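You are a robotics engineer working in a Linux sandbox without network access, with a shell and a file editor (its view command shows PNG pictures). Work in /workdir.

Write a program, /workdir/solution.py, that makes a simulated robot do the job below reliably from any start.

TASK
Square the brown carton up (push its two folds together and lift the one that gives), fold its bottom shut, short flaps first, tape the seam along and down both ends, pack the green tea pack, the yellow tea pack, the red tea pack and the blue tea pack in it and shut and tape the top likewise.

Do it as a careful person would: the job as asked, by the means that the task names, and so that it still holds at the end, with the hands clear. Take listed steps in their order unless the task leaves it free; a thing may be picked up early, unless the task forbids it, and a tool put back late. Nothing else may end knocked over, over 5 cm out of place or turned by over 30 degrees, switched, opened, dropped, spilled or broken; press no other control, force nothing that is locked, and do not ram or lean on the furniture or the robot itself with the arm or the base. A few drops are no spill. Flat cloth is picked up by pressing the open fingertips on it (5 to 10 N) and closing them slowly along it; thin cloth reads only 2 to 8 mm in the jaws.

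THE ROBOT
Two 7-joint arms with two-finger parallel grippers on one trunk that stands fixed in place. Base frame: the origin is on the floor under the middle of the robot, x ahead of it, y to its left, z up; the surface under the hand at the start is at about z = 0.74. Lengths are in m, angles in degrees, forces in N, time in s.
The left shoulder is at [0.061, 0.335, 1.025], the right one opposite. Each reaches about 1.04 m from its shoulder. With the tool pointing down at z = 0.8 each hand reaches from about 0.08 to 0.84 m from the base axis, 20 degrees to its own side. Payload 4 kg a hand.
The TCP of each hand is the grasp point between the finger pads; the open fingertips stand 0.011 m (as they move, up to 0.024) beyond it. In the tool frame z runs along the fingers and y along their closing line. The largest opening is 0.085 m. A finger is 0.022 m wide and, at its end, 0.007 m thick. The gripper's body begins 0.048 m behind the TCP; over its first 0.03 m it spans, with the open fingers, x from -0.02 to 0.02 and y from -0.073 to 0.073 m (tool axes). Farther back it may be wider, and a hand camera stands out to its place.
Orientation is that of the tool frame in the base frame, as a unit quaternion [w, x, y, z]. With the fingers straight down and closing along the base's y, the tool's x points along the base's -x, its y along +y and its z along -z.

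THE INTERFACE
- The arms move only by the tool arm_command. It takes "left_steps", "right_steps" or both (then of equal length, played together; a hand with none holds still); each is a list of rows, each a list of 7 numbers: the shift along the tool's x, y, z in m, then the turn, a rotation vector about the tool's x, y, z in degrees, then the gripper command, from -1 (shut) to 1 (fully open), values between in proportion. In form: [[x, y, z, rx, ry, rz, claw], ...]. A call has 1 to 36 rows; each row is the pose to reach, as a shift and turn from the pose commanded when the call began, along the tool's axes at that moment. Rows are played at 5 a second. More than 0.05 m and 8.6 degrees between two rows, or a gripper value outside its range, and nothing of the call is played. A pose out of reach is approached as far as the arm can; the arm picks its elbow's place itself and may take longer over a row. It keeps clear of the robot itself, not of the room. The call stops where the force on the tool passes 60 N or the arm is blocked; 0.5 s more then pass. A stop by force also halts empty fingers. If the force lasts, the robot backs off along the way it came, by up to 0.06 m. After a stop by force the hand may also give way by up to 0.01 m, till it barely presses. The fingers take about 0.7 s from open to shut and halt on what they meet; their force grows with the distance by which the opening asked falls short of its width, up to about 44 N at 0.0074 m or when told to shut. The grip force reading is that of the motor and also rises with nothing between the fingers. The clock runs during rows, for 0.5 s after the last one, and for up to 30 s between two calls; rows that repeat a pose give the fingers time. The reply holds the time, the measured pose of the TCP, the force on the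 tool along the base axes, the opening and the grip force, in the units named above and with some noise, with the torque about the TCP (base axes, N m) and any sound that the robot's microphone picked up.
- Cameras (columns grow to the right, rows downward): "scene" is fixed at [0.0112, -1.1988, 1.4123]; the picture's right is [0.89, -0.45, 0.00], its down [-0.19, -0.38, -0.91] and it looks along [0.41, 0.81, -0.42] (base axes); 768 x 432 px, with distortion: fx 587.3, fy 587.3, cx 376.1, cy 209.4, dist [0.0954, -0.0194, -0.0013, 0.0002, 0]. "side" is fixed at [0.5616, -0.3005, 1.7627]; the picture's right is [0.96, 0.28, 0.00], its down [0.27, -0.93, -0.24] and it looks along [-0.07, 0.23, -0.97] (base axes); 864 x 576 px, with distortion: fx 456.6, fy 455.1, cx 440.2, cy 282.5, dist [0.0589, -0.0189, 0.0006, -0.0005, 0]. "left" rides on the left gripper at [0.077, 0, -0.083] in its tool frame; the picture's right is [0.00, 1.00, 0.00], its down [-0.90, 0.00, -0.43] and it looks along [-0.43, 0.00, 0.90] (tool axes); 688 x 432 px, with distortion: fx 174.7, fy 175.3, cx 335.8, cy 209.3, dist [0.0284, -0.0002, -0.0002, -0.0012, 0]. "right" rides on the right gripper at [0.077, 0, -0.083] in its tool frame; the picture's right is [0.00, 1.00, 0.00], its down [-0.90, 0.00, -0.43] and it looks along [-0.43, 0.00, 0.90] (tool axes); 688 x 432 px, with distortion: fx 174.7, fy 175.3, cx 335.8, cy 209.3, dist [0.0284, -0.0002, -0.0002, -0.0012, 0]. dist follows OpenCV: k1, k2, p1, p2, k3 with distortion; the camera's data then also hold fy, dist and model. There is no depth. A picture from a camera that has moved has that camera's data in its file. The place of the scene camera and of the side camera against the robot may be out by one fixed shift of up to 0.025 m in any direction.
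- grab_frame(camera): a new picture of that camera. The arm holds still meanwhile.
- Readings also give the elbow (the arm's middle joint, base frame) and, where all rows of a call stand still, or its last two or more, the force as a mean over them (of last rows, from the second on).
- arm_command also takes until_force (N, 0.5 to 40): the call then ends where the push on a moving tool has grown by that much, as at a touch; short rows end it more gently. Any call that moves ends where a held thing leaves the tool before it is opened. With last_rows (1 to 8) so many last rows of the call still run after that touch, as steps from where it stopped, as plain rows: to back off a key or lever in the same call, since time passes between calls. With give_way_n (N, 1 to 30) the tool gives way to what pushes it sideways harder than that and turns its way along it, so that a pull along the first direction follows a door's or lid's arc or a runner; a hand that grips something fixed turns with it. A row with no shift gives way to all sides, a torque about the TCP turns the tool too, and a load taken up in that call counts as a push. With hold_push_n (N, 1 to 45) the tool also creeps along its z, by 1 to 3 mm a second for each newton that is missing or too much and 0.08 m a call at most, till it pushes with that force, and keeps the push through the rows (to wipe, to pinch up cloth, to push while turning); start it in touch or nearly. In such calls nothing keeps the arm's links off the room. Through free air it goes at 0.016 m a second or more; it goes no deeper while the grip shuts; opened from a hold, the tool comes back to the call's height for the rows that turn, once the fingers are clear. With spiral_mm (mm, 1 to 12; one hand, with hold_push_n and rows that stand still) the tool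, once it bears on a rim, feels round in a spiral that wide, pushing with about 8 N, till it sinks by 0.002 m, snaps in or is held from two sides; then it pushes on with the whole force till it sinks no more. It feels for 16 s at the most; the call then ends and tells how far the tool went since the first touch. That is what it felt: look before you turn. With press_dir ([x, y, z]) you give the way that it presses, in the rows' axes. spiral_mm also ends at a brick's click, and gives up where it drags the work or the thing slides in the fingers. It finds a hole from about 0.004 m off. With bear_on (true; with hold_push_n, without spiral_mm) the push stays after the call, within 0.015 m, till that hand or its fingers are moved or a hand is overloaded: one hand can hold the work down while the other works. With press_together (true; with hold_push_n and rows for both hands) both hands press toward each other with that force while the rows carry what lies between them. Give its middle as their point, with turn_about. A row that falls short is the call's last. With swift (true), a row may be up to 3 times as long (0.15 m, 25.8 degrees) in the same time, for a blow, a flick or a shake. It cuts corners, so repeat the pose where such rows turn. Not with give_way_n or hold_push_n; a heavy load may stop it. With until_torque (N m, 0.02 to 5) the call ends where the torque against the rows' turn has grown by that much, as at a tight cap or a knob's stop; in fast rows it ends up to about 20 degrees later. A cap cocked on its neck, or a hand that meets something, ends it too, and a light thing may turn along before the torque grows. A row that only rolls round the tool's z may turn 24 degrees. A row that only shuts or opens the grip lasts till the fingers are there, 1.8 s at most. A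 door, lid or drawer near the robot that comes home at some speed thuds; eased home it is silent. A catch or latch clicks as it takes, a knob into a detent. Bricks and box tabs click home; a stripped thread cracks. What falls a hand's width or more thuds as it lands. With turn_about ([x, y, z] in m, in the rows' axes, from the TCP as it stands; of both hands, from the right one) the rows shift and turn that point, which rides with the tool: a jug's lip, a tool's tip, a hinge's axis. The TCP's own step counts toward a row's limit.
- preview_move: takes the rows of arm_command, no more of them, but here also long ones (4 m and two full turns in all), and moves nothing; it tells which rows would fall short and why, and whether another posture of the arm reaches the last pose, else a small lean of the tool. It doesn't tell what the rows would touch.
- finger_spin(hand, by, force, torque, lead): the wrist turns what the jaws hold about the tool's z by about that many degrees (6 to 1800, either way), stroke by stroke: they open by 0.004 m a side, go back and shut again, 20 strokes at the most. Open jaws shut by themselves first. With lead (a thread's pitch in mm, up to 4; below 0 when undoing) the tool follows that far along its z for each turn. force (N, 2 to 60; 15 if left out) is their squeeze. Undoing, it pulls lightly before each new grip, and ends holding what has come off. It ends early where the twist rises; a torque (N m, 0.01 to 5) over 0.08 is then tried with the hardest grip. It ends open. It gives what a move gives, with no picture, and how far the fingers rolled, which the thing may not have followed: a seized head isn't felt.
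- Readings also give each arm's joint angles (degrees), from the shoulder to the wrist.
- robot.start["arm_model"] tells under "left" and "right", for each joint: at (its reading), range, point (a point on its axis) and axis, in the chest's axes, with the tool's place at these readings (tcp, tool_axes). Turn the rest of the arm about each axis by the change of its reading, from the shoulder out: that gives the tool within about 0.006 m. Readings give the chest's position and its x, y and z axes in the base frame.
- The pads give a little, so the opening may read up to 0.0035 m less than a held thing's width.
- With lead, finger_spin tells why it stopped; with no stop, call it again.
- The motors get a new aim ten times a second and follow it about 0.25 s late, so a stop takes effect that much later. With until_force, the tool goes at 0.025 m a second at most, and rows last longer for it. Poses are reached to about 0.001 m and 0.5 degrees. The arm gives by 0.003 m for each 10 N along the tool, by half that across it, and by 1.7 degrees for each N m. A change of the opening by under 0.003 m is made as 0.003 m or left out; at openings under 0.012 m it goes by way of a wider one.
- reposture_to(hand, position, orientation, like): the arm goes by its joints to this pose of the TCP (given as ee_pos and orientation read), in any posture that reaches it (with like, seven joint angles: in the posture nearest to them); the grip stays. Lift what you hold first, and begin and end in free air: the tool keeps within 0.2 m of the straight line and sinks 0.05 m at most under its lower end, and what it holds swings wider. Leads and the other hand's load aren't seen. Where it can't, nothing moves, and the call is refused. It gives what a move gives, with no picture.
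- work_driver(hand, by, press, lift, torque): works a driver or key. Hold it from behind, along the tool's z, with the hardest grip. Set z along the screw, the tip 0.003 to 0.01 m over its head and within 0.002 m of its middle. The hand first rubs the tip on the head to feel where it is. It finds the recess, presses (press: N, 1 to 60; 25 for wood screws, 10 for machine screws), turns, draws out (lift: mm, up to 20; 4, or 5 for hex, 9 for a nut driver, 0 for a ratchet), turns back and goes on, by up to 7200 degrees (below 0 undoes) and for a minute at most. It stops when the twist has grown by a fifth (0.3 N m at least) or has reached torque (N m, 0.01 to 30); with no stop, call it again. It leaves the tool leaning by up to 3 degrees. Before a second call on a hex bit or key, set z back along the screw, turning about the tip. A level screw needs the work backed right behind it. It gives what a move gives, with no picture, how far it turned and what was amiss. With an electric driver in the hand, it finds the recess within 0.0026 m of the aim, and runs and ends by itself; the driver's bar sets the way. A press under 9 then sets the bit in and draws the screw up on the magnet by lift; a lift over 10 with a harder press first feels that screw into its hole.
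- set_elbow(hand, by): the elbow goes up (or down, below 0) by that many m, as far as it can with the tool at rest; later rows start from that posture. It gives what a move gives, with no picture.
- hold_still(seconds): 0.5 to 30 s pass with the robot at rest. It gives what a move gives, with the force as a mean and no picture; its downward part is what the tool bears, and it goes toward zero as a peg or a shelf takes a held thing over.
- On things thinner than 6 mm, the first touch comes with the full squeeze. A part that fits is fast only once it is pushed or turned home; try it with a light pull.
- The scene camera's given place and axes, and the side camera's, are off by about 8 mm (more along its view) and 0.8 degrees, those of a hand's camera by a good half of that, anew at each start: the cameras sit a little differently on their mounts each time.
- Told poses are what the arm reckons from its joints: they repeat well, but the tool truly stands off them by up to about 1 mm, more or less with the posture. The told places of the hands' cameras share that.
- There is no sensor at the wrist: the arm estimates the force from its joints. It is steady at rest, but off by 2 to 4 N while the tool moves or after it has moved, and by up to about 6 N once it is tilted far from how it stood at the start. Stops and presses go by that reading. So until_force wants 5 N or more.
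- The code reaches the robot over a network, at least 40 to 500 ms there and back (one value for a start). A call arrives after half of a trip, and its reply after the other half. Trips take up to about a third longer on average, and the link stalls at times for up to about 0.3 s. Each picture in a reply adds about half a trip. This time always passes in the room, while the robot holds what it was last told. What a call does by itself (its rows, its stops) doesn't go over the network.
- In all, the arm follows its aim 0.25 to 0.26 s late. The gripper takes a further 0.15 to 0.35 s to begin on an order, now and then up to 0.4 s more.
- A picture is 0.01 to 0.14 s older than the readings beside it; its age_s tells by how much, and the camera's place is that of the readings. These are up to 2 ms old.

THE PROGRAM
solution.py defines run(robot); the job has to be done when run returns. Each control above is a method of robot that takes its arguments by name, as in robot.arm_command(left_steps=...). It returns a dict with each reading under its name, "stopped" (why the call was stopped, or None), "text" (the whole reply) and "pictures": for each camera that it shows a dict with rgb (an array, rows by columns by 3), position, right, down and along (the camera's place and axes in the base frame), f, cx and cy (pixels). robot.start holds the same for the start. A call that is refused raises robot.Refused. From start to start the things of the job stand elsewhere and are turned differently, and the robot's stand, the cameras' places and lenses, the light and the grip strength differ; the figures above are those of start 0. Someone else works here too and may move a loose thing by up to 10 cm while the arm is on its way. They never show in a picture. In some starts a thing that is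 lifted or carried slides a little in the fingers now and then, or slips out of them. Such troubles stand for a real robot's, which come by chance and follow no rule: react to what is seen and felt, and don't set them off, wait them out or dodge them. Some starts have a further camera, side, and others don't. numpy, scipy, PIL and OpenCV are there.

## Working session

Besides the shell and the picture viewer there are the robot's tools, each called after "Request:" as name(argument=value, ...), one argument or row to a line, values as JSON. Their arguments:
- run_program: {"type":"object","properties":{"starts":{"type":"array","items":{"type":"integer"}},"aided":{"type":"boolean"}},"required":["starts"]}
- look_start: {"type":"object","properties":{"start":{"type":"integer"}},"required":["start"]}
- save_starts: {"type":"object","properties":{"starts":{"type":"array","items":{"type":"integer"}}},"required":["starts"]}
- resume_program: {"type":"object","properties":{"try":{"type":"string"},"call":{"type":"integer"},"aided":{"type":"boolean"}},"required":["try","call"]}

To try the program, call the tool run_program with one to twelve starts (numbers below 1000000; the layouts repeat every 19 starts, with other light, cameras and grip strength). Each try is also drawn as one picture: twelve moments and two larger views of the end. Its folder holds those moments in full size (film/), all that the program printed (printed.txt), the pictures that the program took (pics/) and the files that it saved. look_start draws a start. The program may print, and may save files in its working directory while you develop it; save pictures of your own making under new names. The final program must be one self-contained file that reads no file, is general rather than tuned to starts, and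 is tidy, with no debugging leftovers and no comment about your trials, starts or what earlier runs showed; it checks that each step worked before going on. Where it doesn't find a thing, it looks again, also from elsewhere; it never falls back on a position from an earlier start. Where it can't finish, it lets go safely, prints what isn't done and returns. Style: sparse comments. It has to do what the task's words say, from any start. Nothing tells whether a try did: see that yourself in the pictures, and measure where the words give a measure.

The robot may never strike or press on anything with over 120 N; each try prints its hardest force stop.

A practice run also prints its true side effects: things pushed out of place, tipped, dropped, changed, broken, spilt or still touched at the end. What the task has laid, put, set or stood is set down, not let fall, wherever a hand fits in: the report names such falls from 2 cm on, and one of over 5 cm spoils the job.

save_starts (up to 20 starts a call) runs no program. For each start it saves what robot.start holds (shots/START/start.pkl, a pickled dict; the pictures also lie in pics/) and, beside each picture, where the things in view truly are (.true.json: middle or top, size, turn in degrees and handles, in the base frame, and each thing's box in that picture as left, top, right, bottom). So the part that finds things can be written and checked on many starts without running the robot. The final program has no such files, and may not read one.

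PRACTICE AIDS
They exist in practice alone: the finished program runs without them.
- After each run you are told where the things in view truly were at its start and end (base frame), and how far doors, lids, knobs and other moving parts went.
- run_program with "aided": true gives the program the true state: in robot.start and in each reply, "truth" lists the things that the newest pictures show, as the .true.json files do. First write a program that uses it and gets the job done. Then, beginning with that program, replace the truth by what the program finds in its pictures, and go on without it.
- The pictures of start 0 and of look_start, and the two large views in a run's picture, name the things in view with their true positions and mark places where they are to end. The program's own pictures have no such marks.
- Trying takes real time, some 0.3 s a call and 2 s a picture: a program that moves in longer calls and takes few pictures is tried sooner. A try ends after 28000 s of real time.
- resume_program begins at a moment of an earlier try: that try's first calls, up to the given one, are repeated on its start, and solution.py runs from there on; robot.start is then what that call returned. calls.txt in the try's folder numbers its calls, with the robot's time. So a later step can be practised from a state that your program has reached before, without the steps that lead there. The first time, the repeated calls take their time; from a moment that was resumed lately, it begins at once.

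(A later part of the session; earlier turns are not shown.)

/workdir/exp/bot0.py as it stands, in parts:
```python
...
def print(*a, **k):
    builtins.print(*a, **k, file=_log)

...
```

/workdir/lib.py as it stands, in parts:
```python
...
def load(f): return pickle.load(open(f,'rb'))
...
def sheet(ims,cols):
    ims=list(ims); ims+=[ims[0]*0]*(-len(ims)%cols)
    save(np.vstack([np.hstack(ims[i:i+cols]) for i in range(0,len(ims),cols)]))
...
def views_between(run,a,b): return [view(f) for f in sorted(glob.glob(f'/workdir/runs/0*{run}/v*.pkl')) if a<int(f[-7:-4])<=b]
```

Request:
run_program(
  starts=[20,22,24,25,26,27,33],
  aided=true,
)

```text
start 20: the program ran to its end; ended at 762 s after 345 calls; force stops 0; side effects: none; picture: runs/048_start20/film.png
truly, at the start (base frame, m): brown carton middle [0.535, -0.214, 0.742], turned -98.0 degrees; tea pack middle [0.434, -0.024, 0.78], turned -58.0 degrees; brown carton inside top [0.49, -0.208, 0.813], turned -98.0 degrees; tea pack middle [0.413, 0.08, 0.78], turned -121.0 degrees; tea pack middle [0.553, -0.009, 0.78], turned 153.0 degrees; tea pack middle [0.554, 0.093, 0.78], turned 49.0 degrees; brown carton left bottom flap middle [0.457, -0.173, 0.748], turned to 0.0 degrees (shut 90.0, open 0.0); brown carton left wall middle [0.539, -0.184, 0.748], turned to 2.0 degrees (shut 90.0, open 0.0); brown carton front bottom flap middle [0.449, -0.203, 0.742], turned to 0.0 degrees (shut 90.0, open 0.0); brown carton back wall middle [0.516, -0.353, 0.751], turned to 178.0 degrees (shut 90.0, open 0.0); brown carton back bottom flap middle [0.43, -0.341, 0.751], turned to 0.0 degrees (shut 90.0, open 0.0); brown carton left top flap middle [0.62, -0.195, 0.748], turned to 0.0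 degrees (shut 90.0, open 0.0); brown carton front top flap middle [0.62, -0.226, 0.742], turned to 0.0 degrees (shut 90.0, open 0.0); brown carton right bottom flap middle [0.43, -0.372, 0.744], turned to -0.0 degrees (shut 90.0, open 0.0); brown carton back top flap middle [0.602, -0.364, 0.751], turned to 0.0 degrees (shut 90.0, open 0.0); carton leaflet middle [0.804, -0.121, 0.873], turned -71.0 degrees
truly, at the end (base frame, m): brown carton middle [0.515, -0.282, 0.792], turned -163.0 degrees; tea pack middle [0.553, -0.23, 0.787], turned 17.0 degrees; brown carton inside top [0.493, -0.214, 0.748], turned -163.0 degrees; tea pack middle [0.454, -0.252, 0.787], turned -162.0 degrees; tea pack middle [0.535, -0.167, 0.787], turned 17.0 degrees; tea pack middle [0.439, -0.198, 0.787], turned -163.0 degrees; brown carton left top flap middle [0.556, -0.194, 0.839], turned to 90.0 degrees (shut 90.0, open 0.0); brown carton right top flap middle [0.43, -0.233, 0.839], turned to 90.0 degrees (shut 90.0, open 0.0); brown carton back top flap middle [0.482, -0.179, 0.843], turned to 90.3 degrees (shut 90.0, open 0.0); brown carton front top flap middle [0.504, -0.248, 0.843], turned to 90.3 degrees (shut 90.0, open 0.0); brown carton left wall middle [0.59, -0.183, 0.792], turned to 89.9 degrees (shut 90.0, open 0.0); brown carton right wall middle [0.396, -0.244, 0.792], turned to 89.9 degrees (shut 90.0, open 0.0); brown carton back wall middle [0.472, -0.145, 0.792], turned to 90.1 degrees (shut 90.0, open 0.0); brown carton left bottom flap middle [0.556, -0.194, 0.745], turned to 89.7 degrees (shut 90.0, open 0.0); carton leaflet middle [0.804, -0.121, 0.873], turned -71.0 degrees; brown carton back bottom flap middle [0.482, -0.179, 0.742], turned to 90.0 degrees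 (shut 90.0, open 0.0)
truly, parts that move: brown carton left bottom flap turns from 90 (shut) to 0 (open) degrees: 0 at the start, 0 to 90 on the way, 89.7 at the end; brown carton left wall turns from 90 (shut) to 0 (open) degrees: 2 at the start, 2 to 135 on the way, 89.9 at the end; brown carton front bottom flap turns from 90 (shut) to 0 (open) degrees: 0 at the start, -0.1 to 90.3 on the way, 90 at the end; brown carton back wall turns from 90 (shut) to 0 (open) degrees: 178 at the start, 45 to 178 on the way, 90.1 at the end; brown carton back bottom flap turns from 90 (shut) to 0 (open) degrees: 0 at the start, 0 to 90.3 on the way, 90 at the end; brown carton left top flap turns from 90 (shut) to 0 (open) degrees: 0 at the start, -2.9 to 90 on the way, 90 at the end; brown carton front top flap turns from 90 (shut) to 0 (open) degrees: 0 at the start, -0.2 to 90.3 on the way, 90.3 at the end; brown carton right bottom flap turns from 90 (shut) to 0 (open) degrees: -0 at the start, -0 to 90 on the way, 89.7 at the end

start 22: the program ran to its end; ended at 704 s after 371 calls; force stops 0; side effects: none; picture: runs/048_start22/film.png
truly, at the start (base frame, m): brown carton middle [0.536, -0.111, 0.742], turned -84.0 degrees; tea pack middle [0.38, 0.045, 0.78], turned -107.0 degrees; brown carton inside top [0.492, -0.116, 0.814], turned -84.0 degrees; tea pack middle [0.52, 0.156, 0.78], turned -60.0 degrees; tea pack middle [0.515, 0.067, 0.78], turned -6.0 degrees; tea pack middle [0.685, 0.135, 0.78], turned -105.0 degrees; brown carton back bottom flap middle [0.464, -0.259, 0.751], turned to 0.0 degrees (shut 90.0, open 0.0); brown carton back wall middle [0.55, -0.25, 0.751], turned to 178.0 degrees (shut 90.0, open 0.0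); brown carton right bottom flap middle [0.471, -0.288, 0.744], turned to -0.0 degrees (shut 90.0, open 0.0); brown carton front bottom flap middle [0.45, -0.12, 0.742], turned to -0.0 degrees (shut 90.0, open 0.0); brown carton back top flap middle [0.636, -0.242, 0.751], turned to 0.0 degrees (shut 90.0, open 0.0); brown carton left bottom flap middle [0.451, -0.089, 0.748], turned to 0.0 degrees (shut 90.0, open 0.0); brown carton left wall middle [0.533, -0.081, 0.748], turned to 2.0 degrees (shut 90.0, open 0.0); red tape gun middle [0.533, -0.443, 0.769], turned 10.0 degrees; brown carton front top flap middle [0.622, -0.103, 0.742], turned to -0.0 degrees (shut 90.0, open 0.0); brown carton left top flap middle [0.615, -0.073, 0.748], turned to 0.0 degrees (shut 90.0, open 0.0)
truly, at the end (base frame, m): brown carton middle [0.475, -0.265, 0.792], turned -155.0 degrees; tea pack middle [0.505, -0.203, 0.787], turned -154.0 degrees; brown carton inside top [0.444, -0.2, 0.748], turned -155.0 degrees; tea pack middle [0.415, -0.247, 0.787], turned 26.0 degrees; tea pack middle [0.479, -0.149, 0.787], turned -154.0 degrees; tea pack middle [0.388, -0.192, 0.787], turned 26.0 degrees; brown carton left top flap middle [0.504, -0.172, 0.839], turned to 90.0 degrees (shut 90.0, open 0.0); brown carton right top flap middle [0.384, -0.228, 0.839], turned to 90.0 degrees (shut 90.0, open 0.0); brown carton back top flap middle [0.428, -0.167, 0.843], turned to 90.3 degrees (shut 90.0, open 0.0); brown carton front top flap middle [0.459, -0.233, 0.843], turned to 90.3 degrees (shut 90.0, open 0.0); brown carton left wall middle [0.536, -0.156, 0.792], turned to 89.8 degrees (shut 90.0, open 0.0); brown carton right wall middle [0.352, -0.244, 0.792], turned to 89.8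 degrees (shut 90.0, open 0.0); brown carton back wall middle [0.413, -0.135, 0.792], turned to 90.2 degrees (shut 90.0, open 0.0); brown carton left bottom flap middle [0.504, -0.172, 0.745], turned to 89.7 degrees (shut 90.0, open 0.0); brown carton back bottom flap middle [0.428, -0.167, 0.742], turned to 90.0 degrees (shut 90.0, open 0.0); brown carton front bottom flap middle [0.459, -0.233, 0.742], turned to 90.0 degrees (shut 90.0, open 0.0)
truly, parts that move: brown carton back bottom flap turns from 90 (shut) to 0 (open) degrees: 0 at the start, 0 to 90.3 on the way, 90 at the end; brown carton back wall turns from 90 (shut) to 0 (open) degrees: 178 at the start, 45 to 178 on the way, 90.2 at the end; brown carton right bottom flap turns from 90 (shut) to 0 (open) degrees: -0 at the start, -0 to 90 on the way, 89.7 at the end; brown carton front bottom flap turns from 90 (shut) to 0 (open) degrees: -0 at the start, -0.3 to 90.3 on the way, 90 at the end; brown carton back top flap turns from 90 (shut) to 0 (open) degrees: 0 at the start, -0.4 to 90.4 on the way, 90.3 at the end; brown carton left bottom flap turns from 90 (shut) to 0 (open) degrees: 0 at the start, 0 to 90 on the way, 89.7 at the end; brown carton left wall turns from 90 (shut) to 0 (open) degrees: 2 at the start, 2 to 135 on the way, 89.8 at the end; brown carton front top flap turns from 90 (shut) to 0 (open) degrees: -0 at the start, -0.4 to 90.3 on the way, 90.3 at the end

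start 24: the program ran to its end; ended at 914 s after 479 calls; force stops 0; side effects: none; picture: runs/048_start24/film.png
truly, at the start (base frame, m): brown carton middle [0.502, -0.097, 0.742], turned -72.0 degrees; tea pack middle [0.699, 0.226, 0.78], turned 80.0 degrees; brown carton inside top [0.459, -0.111, 0.814], turned -72.0 degrees; tea pack middle [0.715, 0.12, 0.78], turned -53.0 degrees; tea pack middle [0.537, 0.082, 0.78], turned -58.0 degrees; tea pack middle [0.628, 0.119, 0.78], turned -90.0 degrees; brown carton left bottom flap middle [0.414, -0.094, 0.748], turned to 0.0 degrees (shut 90.0, open 0.0); brown carton front bottom flap middle [0.42, -0.124, 0.742], turned to -0.0 degrees (shut 90.0, open 0.0); brown carton left wall middle [0.492, -0.068, 0.748], turned to 2.0 degrees (shut 90.0, open 0.0); brown carton back bottom flap middle [0.464, -0.257, 0.751], turned to 0.0 degrees (shut 90.0, open 0.0); brown carton back wall middle [0.546, -0.229, 0.751], turned to 178.0 degrees (shut 90.0, open 0.0); brown carton left top flap middle [0.571, -0.042, 0.748], turned to 0.0 degrees (shut 90.0, open 0.0); brown carton right bottom flap middle [0.477, -0.284, 0.744], turned to -0.0 degrees (shut 90.0, open 0.0); brown carton front top flap middle [0.584, -0.069, 0.742], turned to -0.0 degrees (shut 90.0, open 0.0); brown carton right wall middle [0.555, -0.258, 0.744], turned to 2.0 degrees (shut 90.0, open 0.0); brown carton back top flap middle [0.628, -0.202, 0.751], turned to 0.0 degrees (shut 90.0, open 0.0)
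truly, at the end (base frame, m): brown carton middle [0.521, -0.268, 0.792], turned -162.0 degrees; tea pack middle [0.558, -0.211, 0.787], turned 19.0 degrees; brown carton inside top [0.499, -0.2, 0.748], turned -162.0 degrees; tea pack middle [0.465, -0.244, 0.787], turned 19.0 degrees; tea pack middle [0.54, -0.156, 0.787], turned 18.0 degrees; tea pack middle [0.449, -0.187, 0.787], turned 18.0 degrees; brown carton left top flap middle [0.561, -0.179, 0.839], turned to 90.0 degrees (shut 90.0, open 0.0); brown carton right top flap middle [0.436, -0.22, 0.839], turned to 90.0 degrees (shut 90.0, open 0.0); brown carton back top flap middle [0.487, -0.165, 0.843], turned to 90.3 degrees (shut 90.0, open 0.0); brown carton front top flap middle [0.51, -0.234, 0.843], turned to 90.3 degrees (shut 90.0, open 0.0); brown carton left wall middle [0.595, -0.168, 0.792], turned to 90.0 degrees (shut 90.0, open 0.0); brown carton right wall middle [0.402, -0.231, 0.792], turned to 90.0 degrees (shut 90.0, open 0.0); brown carton back wall middle [0.476, -0.132, 0.792], turned to 90.0 degrees (shut 90.0, open 0.0); brown carton left bottom flap middle [0.561, -0.179, 0.745], turned to 89.7 degrees (shut 90.0, open 0.0); brown carton back bottom flap middle [0.487, -0.165, 0.742], turned to 90.0 degrees (shut 90.0, open 0.0); brown carton front bottom flap middle [0.51, -0.234, 0.742], turned to 90.0 degrees (shut 90.0, open 0.0)
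truly, parts that move: brown carton left bottom flap turns from 90 (shut) to 0 (open) degrees: 0 at the start, 0 to 90 on the way, 89.7 at the end; brown carton front bottom flap turns from 90 (shut) to 0 (open) degrees: -0 at the start, -0.4 to 90.3 on the way, 90 at the end; brown carton left wall turns from 90 (shut) to 0 (open) degrees: 2 at the start, 2 to 135 on the way, 90 at the end; brown carton back bottom flap turns from 90 (shut) to 0 (open) degrees: 0 at the start, 0 to 90.3 on the way, 90 at the end; brown carton back wall turns from 90 (shut) to 0 (open) degrees: 178 at the start, 45 to 178 on the way, 90 at the end; brown carton left top flap turns from 90 (shut) to 0 (open) degrees: 0 at the start, -4.2 to 90 on the way, 90 at the end; brown carton right bottom flap turns from 90 (shut) to 0 (open) degrees: -0 at the start, -0 to 90 on the way, 89.7 at the end; brown carton front top flap turns from 90 (shut) to 0 (open) degrees: -0 at the start, -2.3 to 90.3 on the way, 90.3 at the end
stow: the green tea pack slipped out of the fingers
stow: the red tea pack slipped out of the fingers

start 25: the program ran to its end; ended at 790 s after 378 calls; force stops 0; side effects: none; picture: runs/048_start25/film.png
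truly, at the start (base frame, m): brown carton middle [0.386, -0.087, 0.742], turned -63.0 degrees; tea pack middle [0.391, 0.116, 0.78], turned -120.0 degrees; brown carton inside top [0.346, -0.108, 0.813], turned -63.0 degrees; tea pack middle [0.511, 0.087, 0.78], turned 50.0 degrees; tea pack middle [0.291, 0.179, 0.78], turned -124.0 degrees; tea pack middle [0.543, 0.205, 0.78], turned -74.0 degrees; brown carton back top flap middle [0.527, -0.172, 0.751], turned to 0.0 degrees (shut 90.0, open 0.0); brown carton back wall middle [0.45, -0.211, 0.751], turned to 178.0 degrees (shut 90.0, open 0.0); brown carton right top flap middle [0.537, -0.2, 0.744], turned to -0.0 degrees (shut 90.0, open 0.0); brown carton right wall middle [0.464, -0.238, 0.744], turned to 2.0 degrees (shut 90.0, open 0.0); brown carton back bottom flap middle [0.374, -0.251, 0.751], turned to 0.0 degrees (shut 90.0, open 0.0); brown carton right bottom flap middle [0.391, -0.276, 0.744], turned to -0.0 degrees (shut 90.0, open 0.0); brown carton front top flap middle [0.463, -0.048, 0.742], turned to 0.0 degrees (shut 90.0, open 0.0); brown carton left top flap middle [0.445, -0.023, 0.748], turned to 0.0 degrees (shut 90.0, open 0.0); brown carton left wall middle [0.372, -0.061, 0.748], turned to 2.0 degrees (shut 90.0, open 0.0); carton leaflet middle [0.786, -0.131, 0.873], turned -92.0 degrees
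truly, at the end (base frame, m): brown carton middle [0.451, -0.262, 0.792], turned -150.0 degrees; tea pack middle [0.479, -0.201, 0.787], turned -151.0 degrees; brown carton inside top [0.416, -0.2, 0.748], turned -150.0 degrees; tea pack middle [0.39, -0.251, 0.787], turned 29.0 degrees; tea pack middle [0.448, -0.148, 0.787], turned 29.0 degrees; tea pack middle [0.36, -0.195, 0.787], turned 30.0 degrees; brown carton left top flap middle [0.473, -0.167, 0.839], turned to 90.0 degrees (shut 90.0, open 0.0); brown carton right top flap middle [0.358, -0.233, 0.839], turned to 90.0 degrees (shut 90.0, open 0.0); brown carton back top flap middle [0.398, -0.168, 0.843], turned to 90.3 degrees (shut 90.0, open 0.0); brown carton front top flap middle [0.434, -0.231, 0.843], turned to 90.3 degrees (shut 90.0, open 0.0); brown carton left wall middle [0.504, -0.149, 0.792], turned to 89.9 degrees (shut 90.0, open 0.0); brown carton right wall middle [0.327, -0.25, 0.792], turned to 89.9 degrees (shut 90.0, open 0.0); brown carton back wall middle [0.381, -0.137, 0.792], turned to 90.1 degrees (shut 90.0, open 0.0); brown carton left bottom flap middle [0.473, -0.167, 0.745], turned to 89.7 degrees (shut 90.0, open 0.0); brown carton back bottom flap middle [0.398, -0.168, 0.742], turned to 90.0 degrees (shut 90.0, open 0.0); brown carton front bottom flap middle [0.434, -0.231, 0.742], turned to 90.0 degrees (shut 90.0, open 0.0)
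truly, parts that move: brown carton back top flap turns from 90 (shut) to 0 (open) degrees: 0 at the start, -0.4 to 90.4 on the way, 90.3 at the end; brown carton back wall turns from 90 (shut) to 0 (open) degrees: 178 at the start, 45 to 178 on the way, 90.1 at the end; brown carton right top flap turns from 90 (shut) to 0 (open) degrees: -0 at the start, -2.1 to 90 on the way, 90 at the end; brown carton right wall turns from 90 (shut) to 0 (open) degrees: 2 at the start, 2 to 135 on the way, 89.9 at the end; brown carton back bottom flap turns from 90 (shut) to 0 (open) degrees: 0 at the start, 0 to 90.3 on the way, 90 at the end; brown carton right bottom flap turns from 90 (shut) to 0 (open) degrees: -0 at the start, -0.1 to 90 on the way, 89.7 at the end; brown carton front top flap turns from 90 (shut) to 0 (open) degrees: 0 at the start, -0.7 to 90.3 on the way, 90.3 at the end; brown carton left top flap turns from 90 (shut) to 0 (open) degrees: 0 at the start, -3.3 to 90 on the way, 90 at the end

start 26: the program ran to its end; ended at 774 s after 387 calls; force stops 0; side effects: none; picture: runs/048_start26/film.png
truly, at the start (base frame, m): brown carton middle [0.39, -0.14, 0.742], turned -86.0 degrees; tea pack middle [0.436, 0.027, 0.78], turned 42.0 degrees; brown carton inside top [0.346, -0.143, 0.813], turned -86.0 degrees; tea pack middle [0.563, 0.136, 0.78], turned 78.0 degrees; tea pack middle [0.562, 0.031, 0.78], turned -90.0 degrees; tea pack middle [0.331, 0.082, 0.78], turned 162.0 degrees; brown carton back top flap middle [0.487, -0.272, 0.751], turned to 0.0 degrees (shut 90.0, open 0.0); brown carton front top flap middle [0.477, -0.133, 0.742], turned to 0.0 degrees (shut 90.0, open 0.0); carton leaflet middle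 [0.734, -0.183, 0.873], turned -86.0 degrees; brown carton left top flap middle [0.47, -0.103, 0.748], turned to 0.0 degrees (shut 90.0, open 0.0); brown carton right top flap middle [0.486, -0.303, 0.744], turned to -0.0 degrees (shut 90.0, open 0.0); brown carton back wall middle [0.401, -0.279, 0.751], turned to 178.0 degrees (shut 90.0, open 0.0); brown carton left wall middle [0.388, -0.11, 0.748], turned to 2.0 degrees (shut 90.0, open 0.0); brown carton right wall middle [0.404, -0.309, 0.744], turned to 2.0 degrees (shut 90.0, open 0.0); brown carton back bottom flap middle [0.315, -0.286, 0.751], turned to 0.0 degrees (shut 90.0, open 0.0); brown carton left bottom flap middle [0.306, -0.116, 0.748], turned to 0.0 degrees (shut 90.0, open 0.0)
truly, at the end (base frame, m): brown carton middle [0.455, -0.263, 0.792], turned -150.0 degrees; tea pack middle [0.481, -0.214, 0.782], turned -146.0 degrees; brown carton inside top [0.42, -0.201, 0.748], turned -150.0 degrees; tea pack middle [0.388, -0.251, 0.787], turned 30.0 degrees; tea pack middle [0.448, -0.156, 0.773], turned 30.0 degrees; tea pack middle [0.358, -0.194, 0.787], turned 30.0 degrees; brown carton right top flap middle [0.362, -0.233, 0.839], turned to 90.0 degrees (shut 90.0, open 0.0); brown carton left top flap middle [0.477, -0.168, 0.839], turned to 90.0 degrees (shut 90.0, open 0.0); brown carton back top flap middle [0.402, -0.169, 0.843], turned to 90.3 degrees (shut 90.0, open 0.0); brown carton front top flap middle [0.437, -0.232, 0.843], turned to 90.3 degrees (shut 90.0, open 0.0); brown carton right wall middle [0.331, -0.251, 0.792], turned to 89.9 degrees (shut 90.0, open 0.0); brown carton left wall middle [0.508, -0.15, 0.792], turned to 89.9 degrees (shut 90.0, open 0.0); brown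 carton back wall middle [0.384, -0.138, 0.792], turned to 90.1 degrees (shut 90.0, open 0.0); brown carton left bottom flap middle [0.477, -0.168, 0.745], turned to 89.7 degrees (shut 90.0, open 0.0); brown carton back bottom flap middle [0.402, -0.169, 0.742], turned to 90.0 degrees (shut 90.0, open 0.0); brown carton front bottom flap middle [0.437, -0.232, 0.742], turned to 90.0 degrees (shut 90.0, open 0.0)
truly, parts that move: brown carton back top flap turns from 90 (shut) to 0 (open) degrees: 0 at the start, -2.3 to 90.3 on the way, 90.3 at the end; brown carton front top flap turns from 90 (shut) to 0 (open) degrees: 0 at the start, -1.1 to 90.3 on the way, 90.3 at the end; brown carton left top flap turns from 90 (shut) to 0 (open) degrees: 0 at the start, -0.6 to 90 on the way, 90 at the end; brown carton right top flap turns from 90 (shut) to 0 (open) degrees: -0 at the start, -5.3 to 90 on the way, 90 at the end; brown carton back wall turns from 90 (shut) to 0 (open) degrees: 178 at the start, 45 to 178 on the way, 90.1 at the end; brown carton left wall turns from 90 (shut) to 0 (open) degrees: 2 at the start, 2 to 135 on the way, 89.9 at the end; brown carton right wall turns from 90 (shut) to 0 (open) degrees: 2 at the start, 2 to 135 on the way, 89.9 at the end; brown carton back bottom flap turns from 90 (shut) to 0 (open) degrees: 0 at the start, 0 to 90.3 on the way, 90 at the end
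stow: the green tea pack has been moved

start 27: the program ran to its end; ended at 793 s after 408 calls; force stops 0; side effects: none; picture: runs/048_start27/film.png
truly, at the start (base frame, m): brown carton middle [0.47, -0.116, 0.742], turned -56.0 degrees; tea pack middle [0.364, 0.209, 0.78], turned -108.0 degrees; brown carton inside top [0.433, -0.141, 0.813], turned -56.0 degrees; tea pack middle [0.483, 0.196, 0.78], turned -98.0 degrees; tea pack middle [0.405, 0.079, 0.78], turned 103.0 degrees; tea pack middle [0.581, 0.118, 0.78], turned 6.0 degrees; brown carton left bottom flap middle [0.385, -0.138, 0.748], turned to 0.0 degrees (shut 90.0, open 0.0); brown carton front bottom flap middle [0.399, -0.165, 0.742], turned to 0.0 degrees (shut 90.0, open 0.0); brown carton left wall middle [0.453, -0.091, 0.748], turned to 2.0 degrees (shut 90.0, open 0.0); brown carton back bottom flap middle [0.478, -0.28, 0.751], turned to 0.0 degrees (shut 90.0, open 0.0); brown carton back wall middle [0.549, -0.232, 0.751], turned to 178.0 degrees (shut 90.0, open 0.0); brown carton right bottom flap middle [0.498, -0.303, 0.744], turned to -0.0 degrees (shut 90.0, open 0.0); brown carton left top flap middle [0.521, -0.045, 0.748], turned to 0.0 degrees (shut 90.0, open 0.0); brown carton right wall middle [0.566, -0.257, 0.744], turned to 2.0 degrees (shut 90.0, open 0.0); brown carton front top flap middle [0.541, -0.067, 0.742], turned to 0.0 degrees (shut 90.0, open 0.0); brown carton back top flap middle [0.62, -0.183, 0.751], turned to 0.0 degrees (shut 90.0, open 0.0)
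truly, at the end (base frame, m): brown carton middle [0.479, -0.266, 0.792], turned -155.0 degrees; tea pack middle [0.507, -0.201, 0.787], turned -155.0 degrees; brown carton inside top [0.448, -0.201, 0.748], turned -155.0 degrees; tea pack middle [0.42, -0.248, 0.787], turned -156.0 degrees; tea pack middle [0.483, -0.151, 0.787], turned -155.0 degrees; tea pack middle [0.391, -0.19, 0.787], turned -154.0 degrees; brown carton left top flap middle [0.508, -0.172, 0.839], turned to 90.0 degrees (shut 90.0, open 0.0); brown carton right top flap middle [0.389, -0.229, 0.839], turned to 90.0 degrees (shut 90.0, open 0.0); brown carton back top flap middle [0.433, -0.168, 0.843], turned to 90.3 degrees (shut 90.0, open 0.0); brown carton front top flap middle [0.464, -0.233, 0.843], turned to 90.3 degrees (shut 90.0, open 0.0); brown carton right wall middle [0.356, -0.244, 0.792], turned to 89.9 degrees (shut 90.0, open 0.0); brown carton left wall middle [0.541, -0.157, 0.792], turned to 89.9 degrees (shut 90.0, open 0.0); brown carton back wall middle [0.418, -0.135, 0.792], turned to 90.1 degrees (shut 90.0, open 0.0); brown carton left bottom flap middle [0.508, -0.172, 0.745], turned to 89.7 degrees (shut 90.0, open 0.0); brown carton back bottom flap middle [0.433, -0.168, 0.742], turned to 90.0 degrees (shut 90.0, open 0.0); brown carton front bottom flap middle [0.464, -0.233, 0.742], turned to 90.0 degrees (shut 90.0, open 0.0)
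truly, parts that move: brown carton left bottom flap turns from 90 (shut) to 0 (open) degrees: 0 at the start, 0 to 90 on the way, 89.7 at the end; brown carton front bottom flap turns from 90 (shut) to 0 (open) degrees: 0 at the start, 0 to 90.3 on the way, 90 at the end; brown carton left wall turns from 90 (shut) to 0 (open) degrees: 2 at the start, 2 to 135 on the way, 89.9 at the end; brown carton back bottom flap turns from 90 (shut) to 0 (open) degrees: 0 at the start, 0 to 90.3 on the way, 90 at the end; brown carton back wall turns from 90 (shut) to 0 (open) degrees: 178 at the start, 45 to 178 on the way, 90.1 at the end; brown carton right bottom flap turns from 90 (shut) to 0 (open) degrees: -0 at the start, -0 to 90 on the way, 89.7 at the end; brown carton left top flap turns from 90 (shut) to 0 (open) degrees: 0 at the start, -3.1 to 90 on the way, 90 at the end; brown carton right wall turns from 90 (shut) to 0 (open) degrees: 2 at the start, 2 to 135 on the way, 89.9 at the end
stow: the blue tea pack slipped out of the fingers

start 33: the program ran to its end; ended at 842 s after 424 calls; force stops 0; side effects: none; picture: runs/048_start33/film.png
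truly, at the start (base frame, m): brown carton middle [0.433, -0.261, 0.742], turned -76.0 degrees; tea pack middle [0.387, -0.077, 0.78], turned -152.0 degrees; brown carton inside top [0.389, -0.271, 0.813], turned -76.0 degrees; tea pack middle [0.404, 0.026, 0.78], turned -71.0 degrees; tea pack middle [0.503, -0.076, 0.78], turned -66.0 degrees; tea pack middle [0.607, 0.077, 0.78], turned -48.0 degrees; brown carton back top flap middle [0.55, -0.376, 0.751], turned to 0.0 degrees (shut 90.0, open 0.0); brown carton back wall middle [0.466, -0.397, 0.751], turned to 178.0 degrees (shut 90.0, open 0.0); brown carton right top flap middle [0.553, -0.406, 0.744], turned to -0.0 degrees (shut 90.0, open 0.0); brown carton right wall middle [0.473, -0.426, 0.744], turned to 2.0 degrees (shut 90.0, open 0.0); brown carton front top flap middle [0.516, -0.24, 0.742], turned to 0.0 degrees (shut 90.0, open 0.0); brown carton back bottom flap middle [0.382, -0.417, 0.751], turned to 0.0 degrees (shut 90.0, open 0.0); brown carton left top flap middle [0.505, -0.212, 0.748], turned to 0.0 degrees (shut 90.0, open 0.0); brown carton left wall middle [0.425, -0.232, 0.748], turned to 2.0 degrees (shut 90.0, open 0.0); brown carton right bottom flap middle [0.393, -0.446, 0.744], turned to -0.0 degrees (shut 90.0, open 0.0); brown carton front bottom flap middle [0.349, -0.281, 0.742], turned to 0.0 degrees (shut 90.0, open 0.0)
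truly, at the end (base frame, m): brown carton middle [0.468, -0.291, 0.792], turned -156.0 degrees; tea pack middle [0.508, -0.242, 0.787], turned -156.0 degrees; brown carton inside top [0.439, -0.225, 0.748], turned -156.0 degrees; tea pack middle [0.404, -0.271, 0.787], turned -156.0 degrees; tea pack middle [0.482, -0.195, 0.787], turned 22.0 degrees; tea pack middle [0.382, -0.215, 0.787], turned 24.0 degrees; brown carton right top flap middle [0.378, -0.252, 0.839], turned to 90.0 degrees (shut 90.0, open 0.0); brown carton left top flap middle [0.499, -0.198, 0.839], turned to 90.0 degrees (shut 90.0, open 0.0); brown carton front top flap middle [0.453, -0.258, 0.843], turned to 90.3 degrees (shut 90.0, open 0.0); brown carton back top flap middle [0.424, -0.192, 0.843], turned to 90.3 degrees (shut 90.0, open 0.0); brown carton right wall middle [0.346, -0.267, 0.792], turned to 89.9 degrees (shut 90.0, open 0.0); brown carton left wall middle [0.531, -0.183, 0.792], turned to 89.9 degrees (shut 90.0, open 0.0); brown carton back wall middle [0.409, -0.16, 0.792], turned to 90.1 degrees (shut 90.0, open 0.0); brown carton left bottom flap middle [0.499, -0.198, 0.745], turned to 89.7 degrees (shut 90.0, open 0.0); brown carton front bottom flap middle [0.453, -0.258, 0.742], turned to 90.0 degrees (shut 90.0, open 0.0); brown carton back bottom flap middle [0.424, -0.192, 0.742], turned to 90.0 degrees (shut 90.0, open 0.0)
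truly, parts that move: brown carton back top flap turns from 90 (shut) to 0 (open) degrees: 0 at the start, -0.6 to 90.3 on the way, 90.3 at the end; brown carton back wall turns from 90 (shut) to 0 (open) degrees: 178 at the start, 45 to 178 on the way, 90.1 at the end; brown carton right top flap turns from 90 (shut) to 0 (open) degrees: -0 at the start, -4 to 91 on the way, 90 at the end; brown carton right wall turns from 90 (shut) to 0 (open) degrees: 2 at the start, 2 to 135 on the way, 89.9 at the end; brown carton front top flap turns from 90 (shut) to 0 (open) degrees: 0 at the start, -0.7 to 90.3 on the way, 90.3 at the end; brown carton back bottom flap turns from 90 (shut) to 0 (open) degrees: 0 at the start, 0 to 90.3 on the way, 90 at the end; brown carton left top flap turns from 90 (shut) to 0 (open) degrees: 0 at the start, -3.5 to 90.9 on the way, 90 at the end; brown carton left wall turns from 90 (shut) to 0 (open) degrees: 2 at the start, 2 to 135 on the way, 89.9 at the end
```

```bash
cd /workdir; ./sm
```

```text
runs/048_start20 surv open squa roll fold leng tape cros roll roll stow stow stow stow fold leng tape | repost 5 cpu 45
   min score box 0.23 pack 0.41 gun 0.49 heldgun 0.47 heldpack 0.38 stowed 0.26 sweep 0.27 ################ ################
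   17 ~ room 0.37 end 0.19 foot 0.72 packs -0.064 gun [ 0.667 -0.567] -9 g 0.43,-0.02 y 0.41,0.08 r 0.55,-0.01 b 0.55,0.09
   345 END []
runs/048_start22 surv lay_ open squa roll fold leng tape cros roll roll stow stow stow stow stow fold leng tape | repost 5 cpu 68
   min score box 0.25 pack 0.40 gun 0.48 heldgun 0.46 heldpack 0.27 stowed 0.33 sweep 0.26 ################ ################
   17 ~ room 0.32 end 0.24 foot 0.76 packs 0.005 gun [ 0.512 -0.456] 9 g 0.38,0.04 y 0.52,0.16 r 0.51,0.07 b 0.68,0.14
   38 ~ MOVED gun [ 0.5119 -0.456 ] [ 0.509  -0.4739]
   371 END []
runs/048_start24 surv lay_ open squa roll fold leng tape cros roll roll stow stow stow stow stow stow stow stow stow stow stow fold leng tape | repost 14 cpu 57
   min score box 0.25 pack 0.36 gun 0.50 heldgun 0.46 heldpack 0.34 stowed 0.31 sweep 0.26 ################ ################
   19 ~ room 0.37 end 0.29 foot 0.82 packs 0.041 gun [ 0.573 -0.409] -1 g 0.70,0.22 y 0.71,0.12 r 0.54,0.08 b 0.63,0.12
   40 ~ MOVED gun [ 0.5728 -0.4088] [ 0.57  -0.426]
   194 194 [379] bring:15 L:F0,0,-1 g62.3 >heard: thud >stopped in row 10 (left hand): the held thing left the tool; the commanded pose is now the measured one
   195 !! stow the green tea pack slipped out of the fingers
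   222 ~ held pack green 0.39 [ 0.   1.7 10.5] [ 0.8  0.  -0. ]
   278 278 [521] stow:14 R:e0,0,-3 F3,0,1 g62.9 >heard: thud >stopped in row 6 (right hand): the held thing left the tool; the commanded pose is now the measured one
   280 !! stow the red tea pack slipped out of the fingers
   479 END []
runs/048_start25 surv lay_ open squa roll fold leng tape cros roll roll stow stow stow stow stow fold leng tape | repost 8 cpu 68
   min score box 0.26 pack 0.48 gun 0.45 heldgun 0.46 heldpack 0.38 stowed 0.29 sweep 0.29 ################ ################
   18 ~ room 0.27 end 0.29 foot 0.69 packs 0.047 gun [ 0.472 -0.519] 25 g 0.39,0.12 y 0.51,0.09 r 0.29,0.18 b 0.54,0.21
   236 ~ box 0.26 0.426 -0.208 y-97.1 w90.0 f[18 0 6 6]  err 0.6 -3.2 y0.7 w-0.1
   378 END []
runs/048_start26 surv open squa roll fold leng tape cros roll roll stow stow stow stow stow stow fold leng tape | repost 14 cpu 56
   min score box 0.22 pack 0.22 gun 0.46 heldgun 0.48 heldpack 0.25 stowed 0.19 sweep 0.21 ################ ################
   17 ~ room 0.22 end 0.24 foot 0.64 packs -0.014 gun [ 0.431 -0.523] 9 g 0.44,0.03 y 0.56,0.13 r 0.56,0.03 b 0.33,0.08
   86 ~ MOVED green 0.437 0.026 -> 0.446 0.070
   173 ~ MOVED green 0.446 0.070 -> 0.436 0.048
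   185 ~ pack green 0.22 err 2.3mm -4.7
   185 !! stow the green tea pack has been moved
   193 ~ pack green 0.27 err 5.9mm -9.6
   199 ~ held pack green 0.25 [ 0.   5.6 13.6] [ 2.8 -0.  -0. ]
   291 ~ MOVED gun [ 0.4328 -0.5218] [ 0.4307 -0.5447]
   387 END []
runs/048_start27 surv lay_ open squa roll fold leng tape cros roll roll stow stow stow stow stow stow stow fold leng tape | repost 10 cpu 92
   min score box 0.26 pack 0.21 gun 0.55 heldgun 0.48 heldpack 0.41 stowed 0.27 sweep 0.00 ################ ################
   20 ~ room 0.32 end 0.29 foot 0.72 packs 0.042 gun [ 0.611 -0.485] -2 g 0.37,0.21 y 0.49,0.20 r 0.41,0.08 b 0.58,0.12
   274 274 [554] bring:15 L:e-13,115,-1 F0,-1,0 g62.7 >heard: thud >stopped in row 5 (left hand): the held thing left the tool; the commanded pose is now the measured one
   275 !! stow the blue tea pack slipped out of the fingers
   408 END []
runs/048_start33 surv clea clea lay_ open squa roll fold leng tape cros roll roll stow stow stow stow stow fold leng tape | repost 15 cpu 48
   min score box 0.24 pack 0.35 gun 0.49 heldgun 0.40 heldpack 0.35 stowed 0.26 sweep 0.36 ################ ################
   17 ~ room 0.31 end 0.14 foot 0.71 packs -0.075 gun [ 0.512 -0.652] 21 g 0.39,-0.08 y 0.40,0.03 r 0.50,-0.08 b 0.61,0.08
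   49 ~ held pack red 0.41 [-0.  11.1  9.7] [-5.8  0.  -0. ]
   182 ~ held gun True 0.50 [-6.3 -0.4 -3.4] [  0.1 -13.1   1.7]
   409 ~ held gun True 0.52 [-9.9  2.4 -4.1] [ -0.2 -13.1  -0.2]
   424 END []
```

```bash
cd /workdir; ./lg 48_start26 176 206 130 | grep -v let_go; grep -E 'stowed|held pack' runs/048_start26/log.txt; ./py - <<'E'
from lib import *
vs=views_between('48_start26',180,300); print([v.name[-4:] for v in vs])
sheet([cv2.putText(cv2.resize(v.rgb[30:400,110:580],(440,346)),v.name[-4:],(2,12),0,.5,(255,255,0)) for v in vs[:12]],3)
E
```

```text
177 handle:2 L:F-1,1,-1 g59.9 R:F0,-2,2 g60.5 | 0.430 -0.229 y-97.9 w90.1 f[-0 -0 0 -0]
178 handle:3 L:e3,7,0 F1,13,2 g60.5 R:e1,-7,0 F-2,-13,4 g61.3 | 0.432 -0.229 y-97.8 w90.1 f[-0 -0 0 -0]
179 handle:5 L:e3,8,-1 F2,13,3 g60.5 R:e0,-6,1 F-3,-13,7 g61.3 | 0.432 -0.228 y-98.5 w90.1 f[-0 -0 0 -0] off 2mm 0d
180 handle:6 L:e-1,-7,1 F-1,0,1 g59.9 R:e1,9,1 F0,-2,2 g60.5 | 0.430 -0.229 y-97.8 w90.1 f[-0 -0 0 -0] >stop4r left-tool
181 handle:6 L:F0,-1,2 g59.9 R:e0,1,2 F1,2,6 g60.5 
182 handle:7 L:F-1,1,1 g59.9 R:F0,-2,2 g60.5 | 0.430 -0.229 y-97.8 w90.1 f[-0 -0 1 -0]
== 10 stow call 182 cpu 43
183 park:2 L:F0,-1,-1 g59.9 | 0.430 -0.229 y-97.9 w90.1 f[-0 -0 1 -0]
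184 carrying:9 R:e1,-1,2 F1,0,2 g85.1 | 0.430 -0.229 y-97.8 w90.1 f[-0 -0 1 -0]
185 carrying:10 R:e0,0,2 F0,1,2 g85.1 | 0.430 -0.229 y-97.8 w90.1 f[-0 0 1 -0]
~ sweep green 0.22
~ pack green 0.22 err 2.3mm -4.7
!! stow the green tea pack has been moved
== 11 stow call 190 cpu 44
191 park:2 L:F0,0,1 g80.1 
192 carrying:9 R:e1,-1,2 F0,0,2 g85.1 
193 carrying:10 R:e0,1,2 F0,1,0 g85.1 | 0.430 -0.229 y-97.8 w90.1 f[-0 0 1 -0]
~ sweep green 0.27
~ pack green 0.27 err 5.9mm -9.6
196 carrying:15 R:e0,0,2 F1,0,1 g85.1 
197 carrying:16 R:e0,0,3 F1,0,4 g79.5 s40 
198 stow:14 R:e1,-1,3 F1,0,-1 g79.5 | 0.430 -0.229 y-97.8 w90.1 f[-0 -0 1 -0]
199 stow:15 R:F1,1,0 g79.5 | 0.430 -0.229 y-97.9 w90.1 f[-0 -0 1 -0]
~ held pack green 0.25 [ 0.   5.6 13.6] [ 2.8 -0.  -0. ]
~ box 0.24 0.433 -0.229 y-98.9 w90.0 f[0 0 0 -3]  err -0.5 2.5 y-1.0 w-0.1
202 set_down:2 R:F0,0,1 g79.5 | 0.430 -0.229 y-97.8 w90.1 f[-0 -0 1 -0]
203 set_down:3 R:F2,0,0 g79.5 
204 set_down:4 R:F1,-1,2 g85.1 s0 | 0.431 -0.228 y-97.8 w90.1 f[-1 -0 1 -0]
205 set_down:5 R:F1,1,1 g85.1 
206 stow:24 R:F1,0,1 g85.1 
~ stowed 0.19
== 12 stow call 208 cpu 45
~ held pack green 0.25 [ 0.   5.6 13.6] [ 2.8 -0.  -0. ]
~ stowed 0.19
~ held pack yellow 0.55 [-0.   3.4  4.4] [-0.4  0.   0. ]
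~ held pack yellow 0.39 [-0.   0.6  4.6] [-0.3  0.   0. ]
~ stowed 0.35
~ held pack red 0.40 [0.  6.3 8.3] [ 5.2 -0.  -0. ]
~ stowed 0.41
~ held pack blue 0.55 [0.  1.5 4.5] [-0.4 -0.  -0. ]
~ stowed 0.38
['v187', 'v195', 'v201', 'v208', 'v215', 'v222', 'v234', 'v241', 'v248', 'v255', 'v262', 'v269', 'v274', 'v281', 'v288', 'v293', 'v294']
```

View /workdir/tmp/a.png

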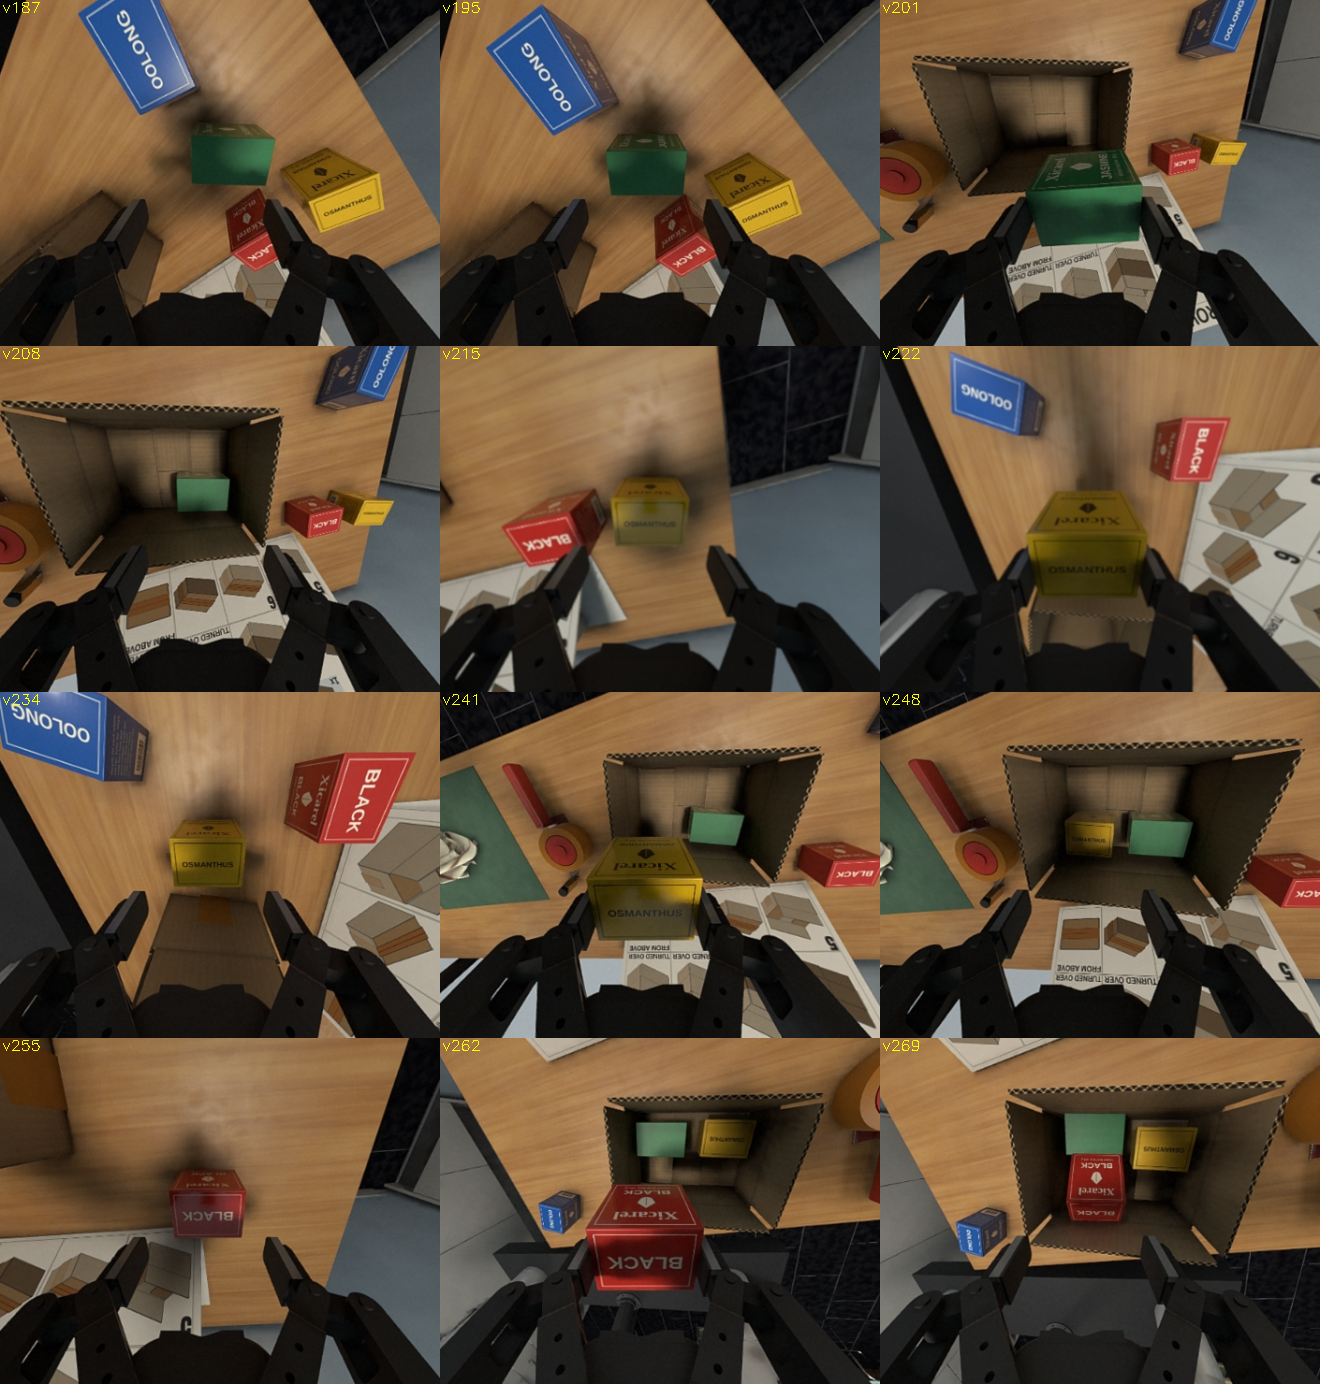

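```bash
cd /workdir; ./py - <<'E'
from lib import *
p=load('runs/048_start26/v187.pkl'); print([t for t in p['truth'] if 'pack' in t['name']][:1], [t for t in p['truth'] if 'gun' in t['name']][:1])
for r in ['48_start26','48_start22','48_start24','48_start20','48_start25','48_start27','48_start33']:
    known=None; print(r)
    for f in sorted(glob.glob(f'runs/0{r}/v*.pkl')):
        p=load(f)
        now={(t['name'][-4:],*np.round(t['centre'],3).tolist(),round(t['yaw'])) for t in p['truth'] or [] if t['name'].endswith(('pack','gun','leaflet'))}
        known=known or set()
        new=[n for n in now if not any(math.dist(n[1:4],k[1:4])<.004 for k in known) and abs(n[3]-.787)>.002]
        if new and 'survey' not in p['step'] and 'stow' not in p['step'] and not('tape' in p['step'] and new[0][0]==' gun' and new[0][3]>.78): print('  ',f[-8:-4],p['step'],new)
        known|=now
E
./lg 48_start26 52 88 140
```

```text
[{'name': 'tea pack', 'centre': [0.444, 0.074, 0.775], 'size': [0.07, 0.052, 0.08], 'yaw': -130.0, 'tilt': 90, 'foot_top_z': [0.74, 0.81]}] []
48_start26
   v032 2 square_up [('pack', 0.444, 0.074, 0.775, -130)]
   v324 18 tape [('pack', 0.445, -0.157, 0.773, 30), ('pack', 0.477, -0.214, 0.782, -145)]
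   v371 18 tape [('pack', 0.481, -0.214, 0.782, -146)]
48_start22
   v031 2 open_up [(' gun', 0.529, -0.461, 0.769, 11)]
48_start24
   v033 2 open_up [(' gun', 0.593, -0.416, 0.769, 2)]
   v055 4 roll [('pack', 0.536, 0.091, 0.78, -59)]
48_start20
48_start25
48_start27
48_start33
   v032 1 clear_way [('pack', 0.495, 0.062, 0.906, -180)]
   v044 2 clear_way [('flet', 0.799, -0.256, 0.873, -77), ('pack', 0.496, 0.063, 0.78, -180)]
   v051 2 clear_way [('pack', 0.331, -0.014, 0.905, 135)]
   v061 3 lay_out [('pack', 0.333, -0.012, 0.78, 135)]
52 handle:5 L:e4,7,-2 F1,13,3 g60.8 R:e0,-7,0 F-1,-16,1 g60.8 | 0.432 -0.229 y-98.6 w90.8 f[-0 -0 0 0]
53 handle:6 L:F-2,-1,3 g60.5 R:F-1,-1,2 g59.6 | 0.429 -0.229 y-97.8 w90.1 f[-0 -0 0 0]
54 handle:7 L:F-1,0,2 g60.5 R:F0,-3,1 g59.6 
== 4 fold call 54 cpu 23
55 approach:5 L:F-1,1,1 g0.0 R:F1,0,-1 g85.1 
~ box 0.35 0.429 -0.230 y-98.3 w90.0 f[0 0 0 0]  err 0.5 -0.7 y-0.5 w-0.1
59 fold:24 L:F-2,1,2 g0.0 R:F2,-1,0 g85.1 
60 fold:26 L:F0,0,4 g0.0 R:e0,1,2 F0,-1,6 g85.7 | 0.430 -0.230 y-98.0 w89.5 f[89 89 0 0]
61 fold:27 L:F-1,2,2 g0.0 | 0.430 -0.230 y-97.9 w89.5 f[89 89 0 0]
62 fold:29 L:F-2,2,1 g34.7 | 0.430 -0.230 y-97.9 w89.5 f[90 90 0 0]
63 fold:30 L:F-1,2,1 g3.6 s35 | 0.430 -0.230 y-98.0 w89.5 f[90 90 0 0]
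64 fold:33 L:F1,3,5 g3.6 | 0.429 -0.229 y-98.4 w89.6 f[90 90 65 0]
65 fold:35 R:F2,0,1 g85.1 | 0.429 -0.230 y-98.3 w89.7 f[88 88 66 0]
66 fold:36 R:e-1,0,3 F-2,0,7 g85.7 | 0.429 -0.230 y-98.4 w89.1 f[89 89 66 85]
67 fold:37 L:F0,1,4 g3.6 | 0.429 -0.230 y-97.9 w89.0 f[89 89 38 85]
68 fold:38 L:F-1,1,2 g28.0 s0 | 0.429 -0.230 y-98.1 w89.0 f[89 89 36 85]
69 fold:39 L:F-1,1,2 g28.0 
70 fold:40 R:F0,0,1 g85.1 | 0.423 -0.229 y-98.3 w89.4 f[86 87 35 46]
71 fold:42 L:F-2,1,1 g28.0 R:F0,0,0 g85.1 
== 5 turn_lengthwise call 71 cpu 25
72 approach:5 L:F-1,1,3 g28.0 R:F1,0,0 g85.1 
73 approach:5 reposture_to L:F0,0,0 g28.0 [-30  56 -73  90 -20  60  54]->[   9   19  -78  102 -128  -54   75] 
74 approach:5 L:F-1,2,0 g59.9 R:F1,0,1 g60.5 
~ box 0.42 0.423 -0.231 y-98.4 w90.0 f[86 86 36 45]  err 1.5 0.2 y-0.1 w0.6
~ sweep green 0.21
78 handle:2 L:F-1,0,0 g59.9 R:F2,1,2 g60.5 
79 handle:3 L:e-8,-1,1 F-11,5,1 g60.5 R:e6,-2,2 F12,-2,0 g60.5 | 0.422 -0.230 y-98.4 w89.5 f[86 87 35 44]
80 handle:5 L:e-2,4,1 F-9,11,4 g60.5 R:e5,-7,2 F8,-13,3 g60.8 | 0.419 -0.201 y-150.8 w89.7 f[86 86 35 41]
81 handle:6 L:F1,1,1 g59.9 R:F0,-1,1 g60.5 | 0.417 -0.199 y-151.2 w89.7 f[85 86 35 41]
82 handle:7 L:F-3,1,1 g59.9 R:F1,-1,0 g60.5 | 0.416 -0.199 y-151.2 w89.7 f[85 86 35 41]
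== 6 tape call 82 cpu 27
83 park:2 R:F1,0,1 g60.5 
84 approach:5 L:F-1,2,0 g59.9 
85 approach:5 reposture_to L:F1,-1,0 g59.9 [  -8   52 -102   90 -131  -64  145]->[ 60  42 -23  39  30  92  78] 
86 approach:5 L:F0,1,-1 g74.8 
~ box 0.36 0.417 -0.199 y-150.9 w89.0 f[86 86 36 39]  err -0.6 0.3 y0.3 w-0.7
~ sweep green 0.25
~ MOVED green 0.437 0.026 -> 0.446 0.070
```

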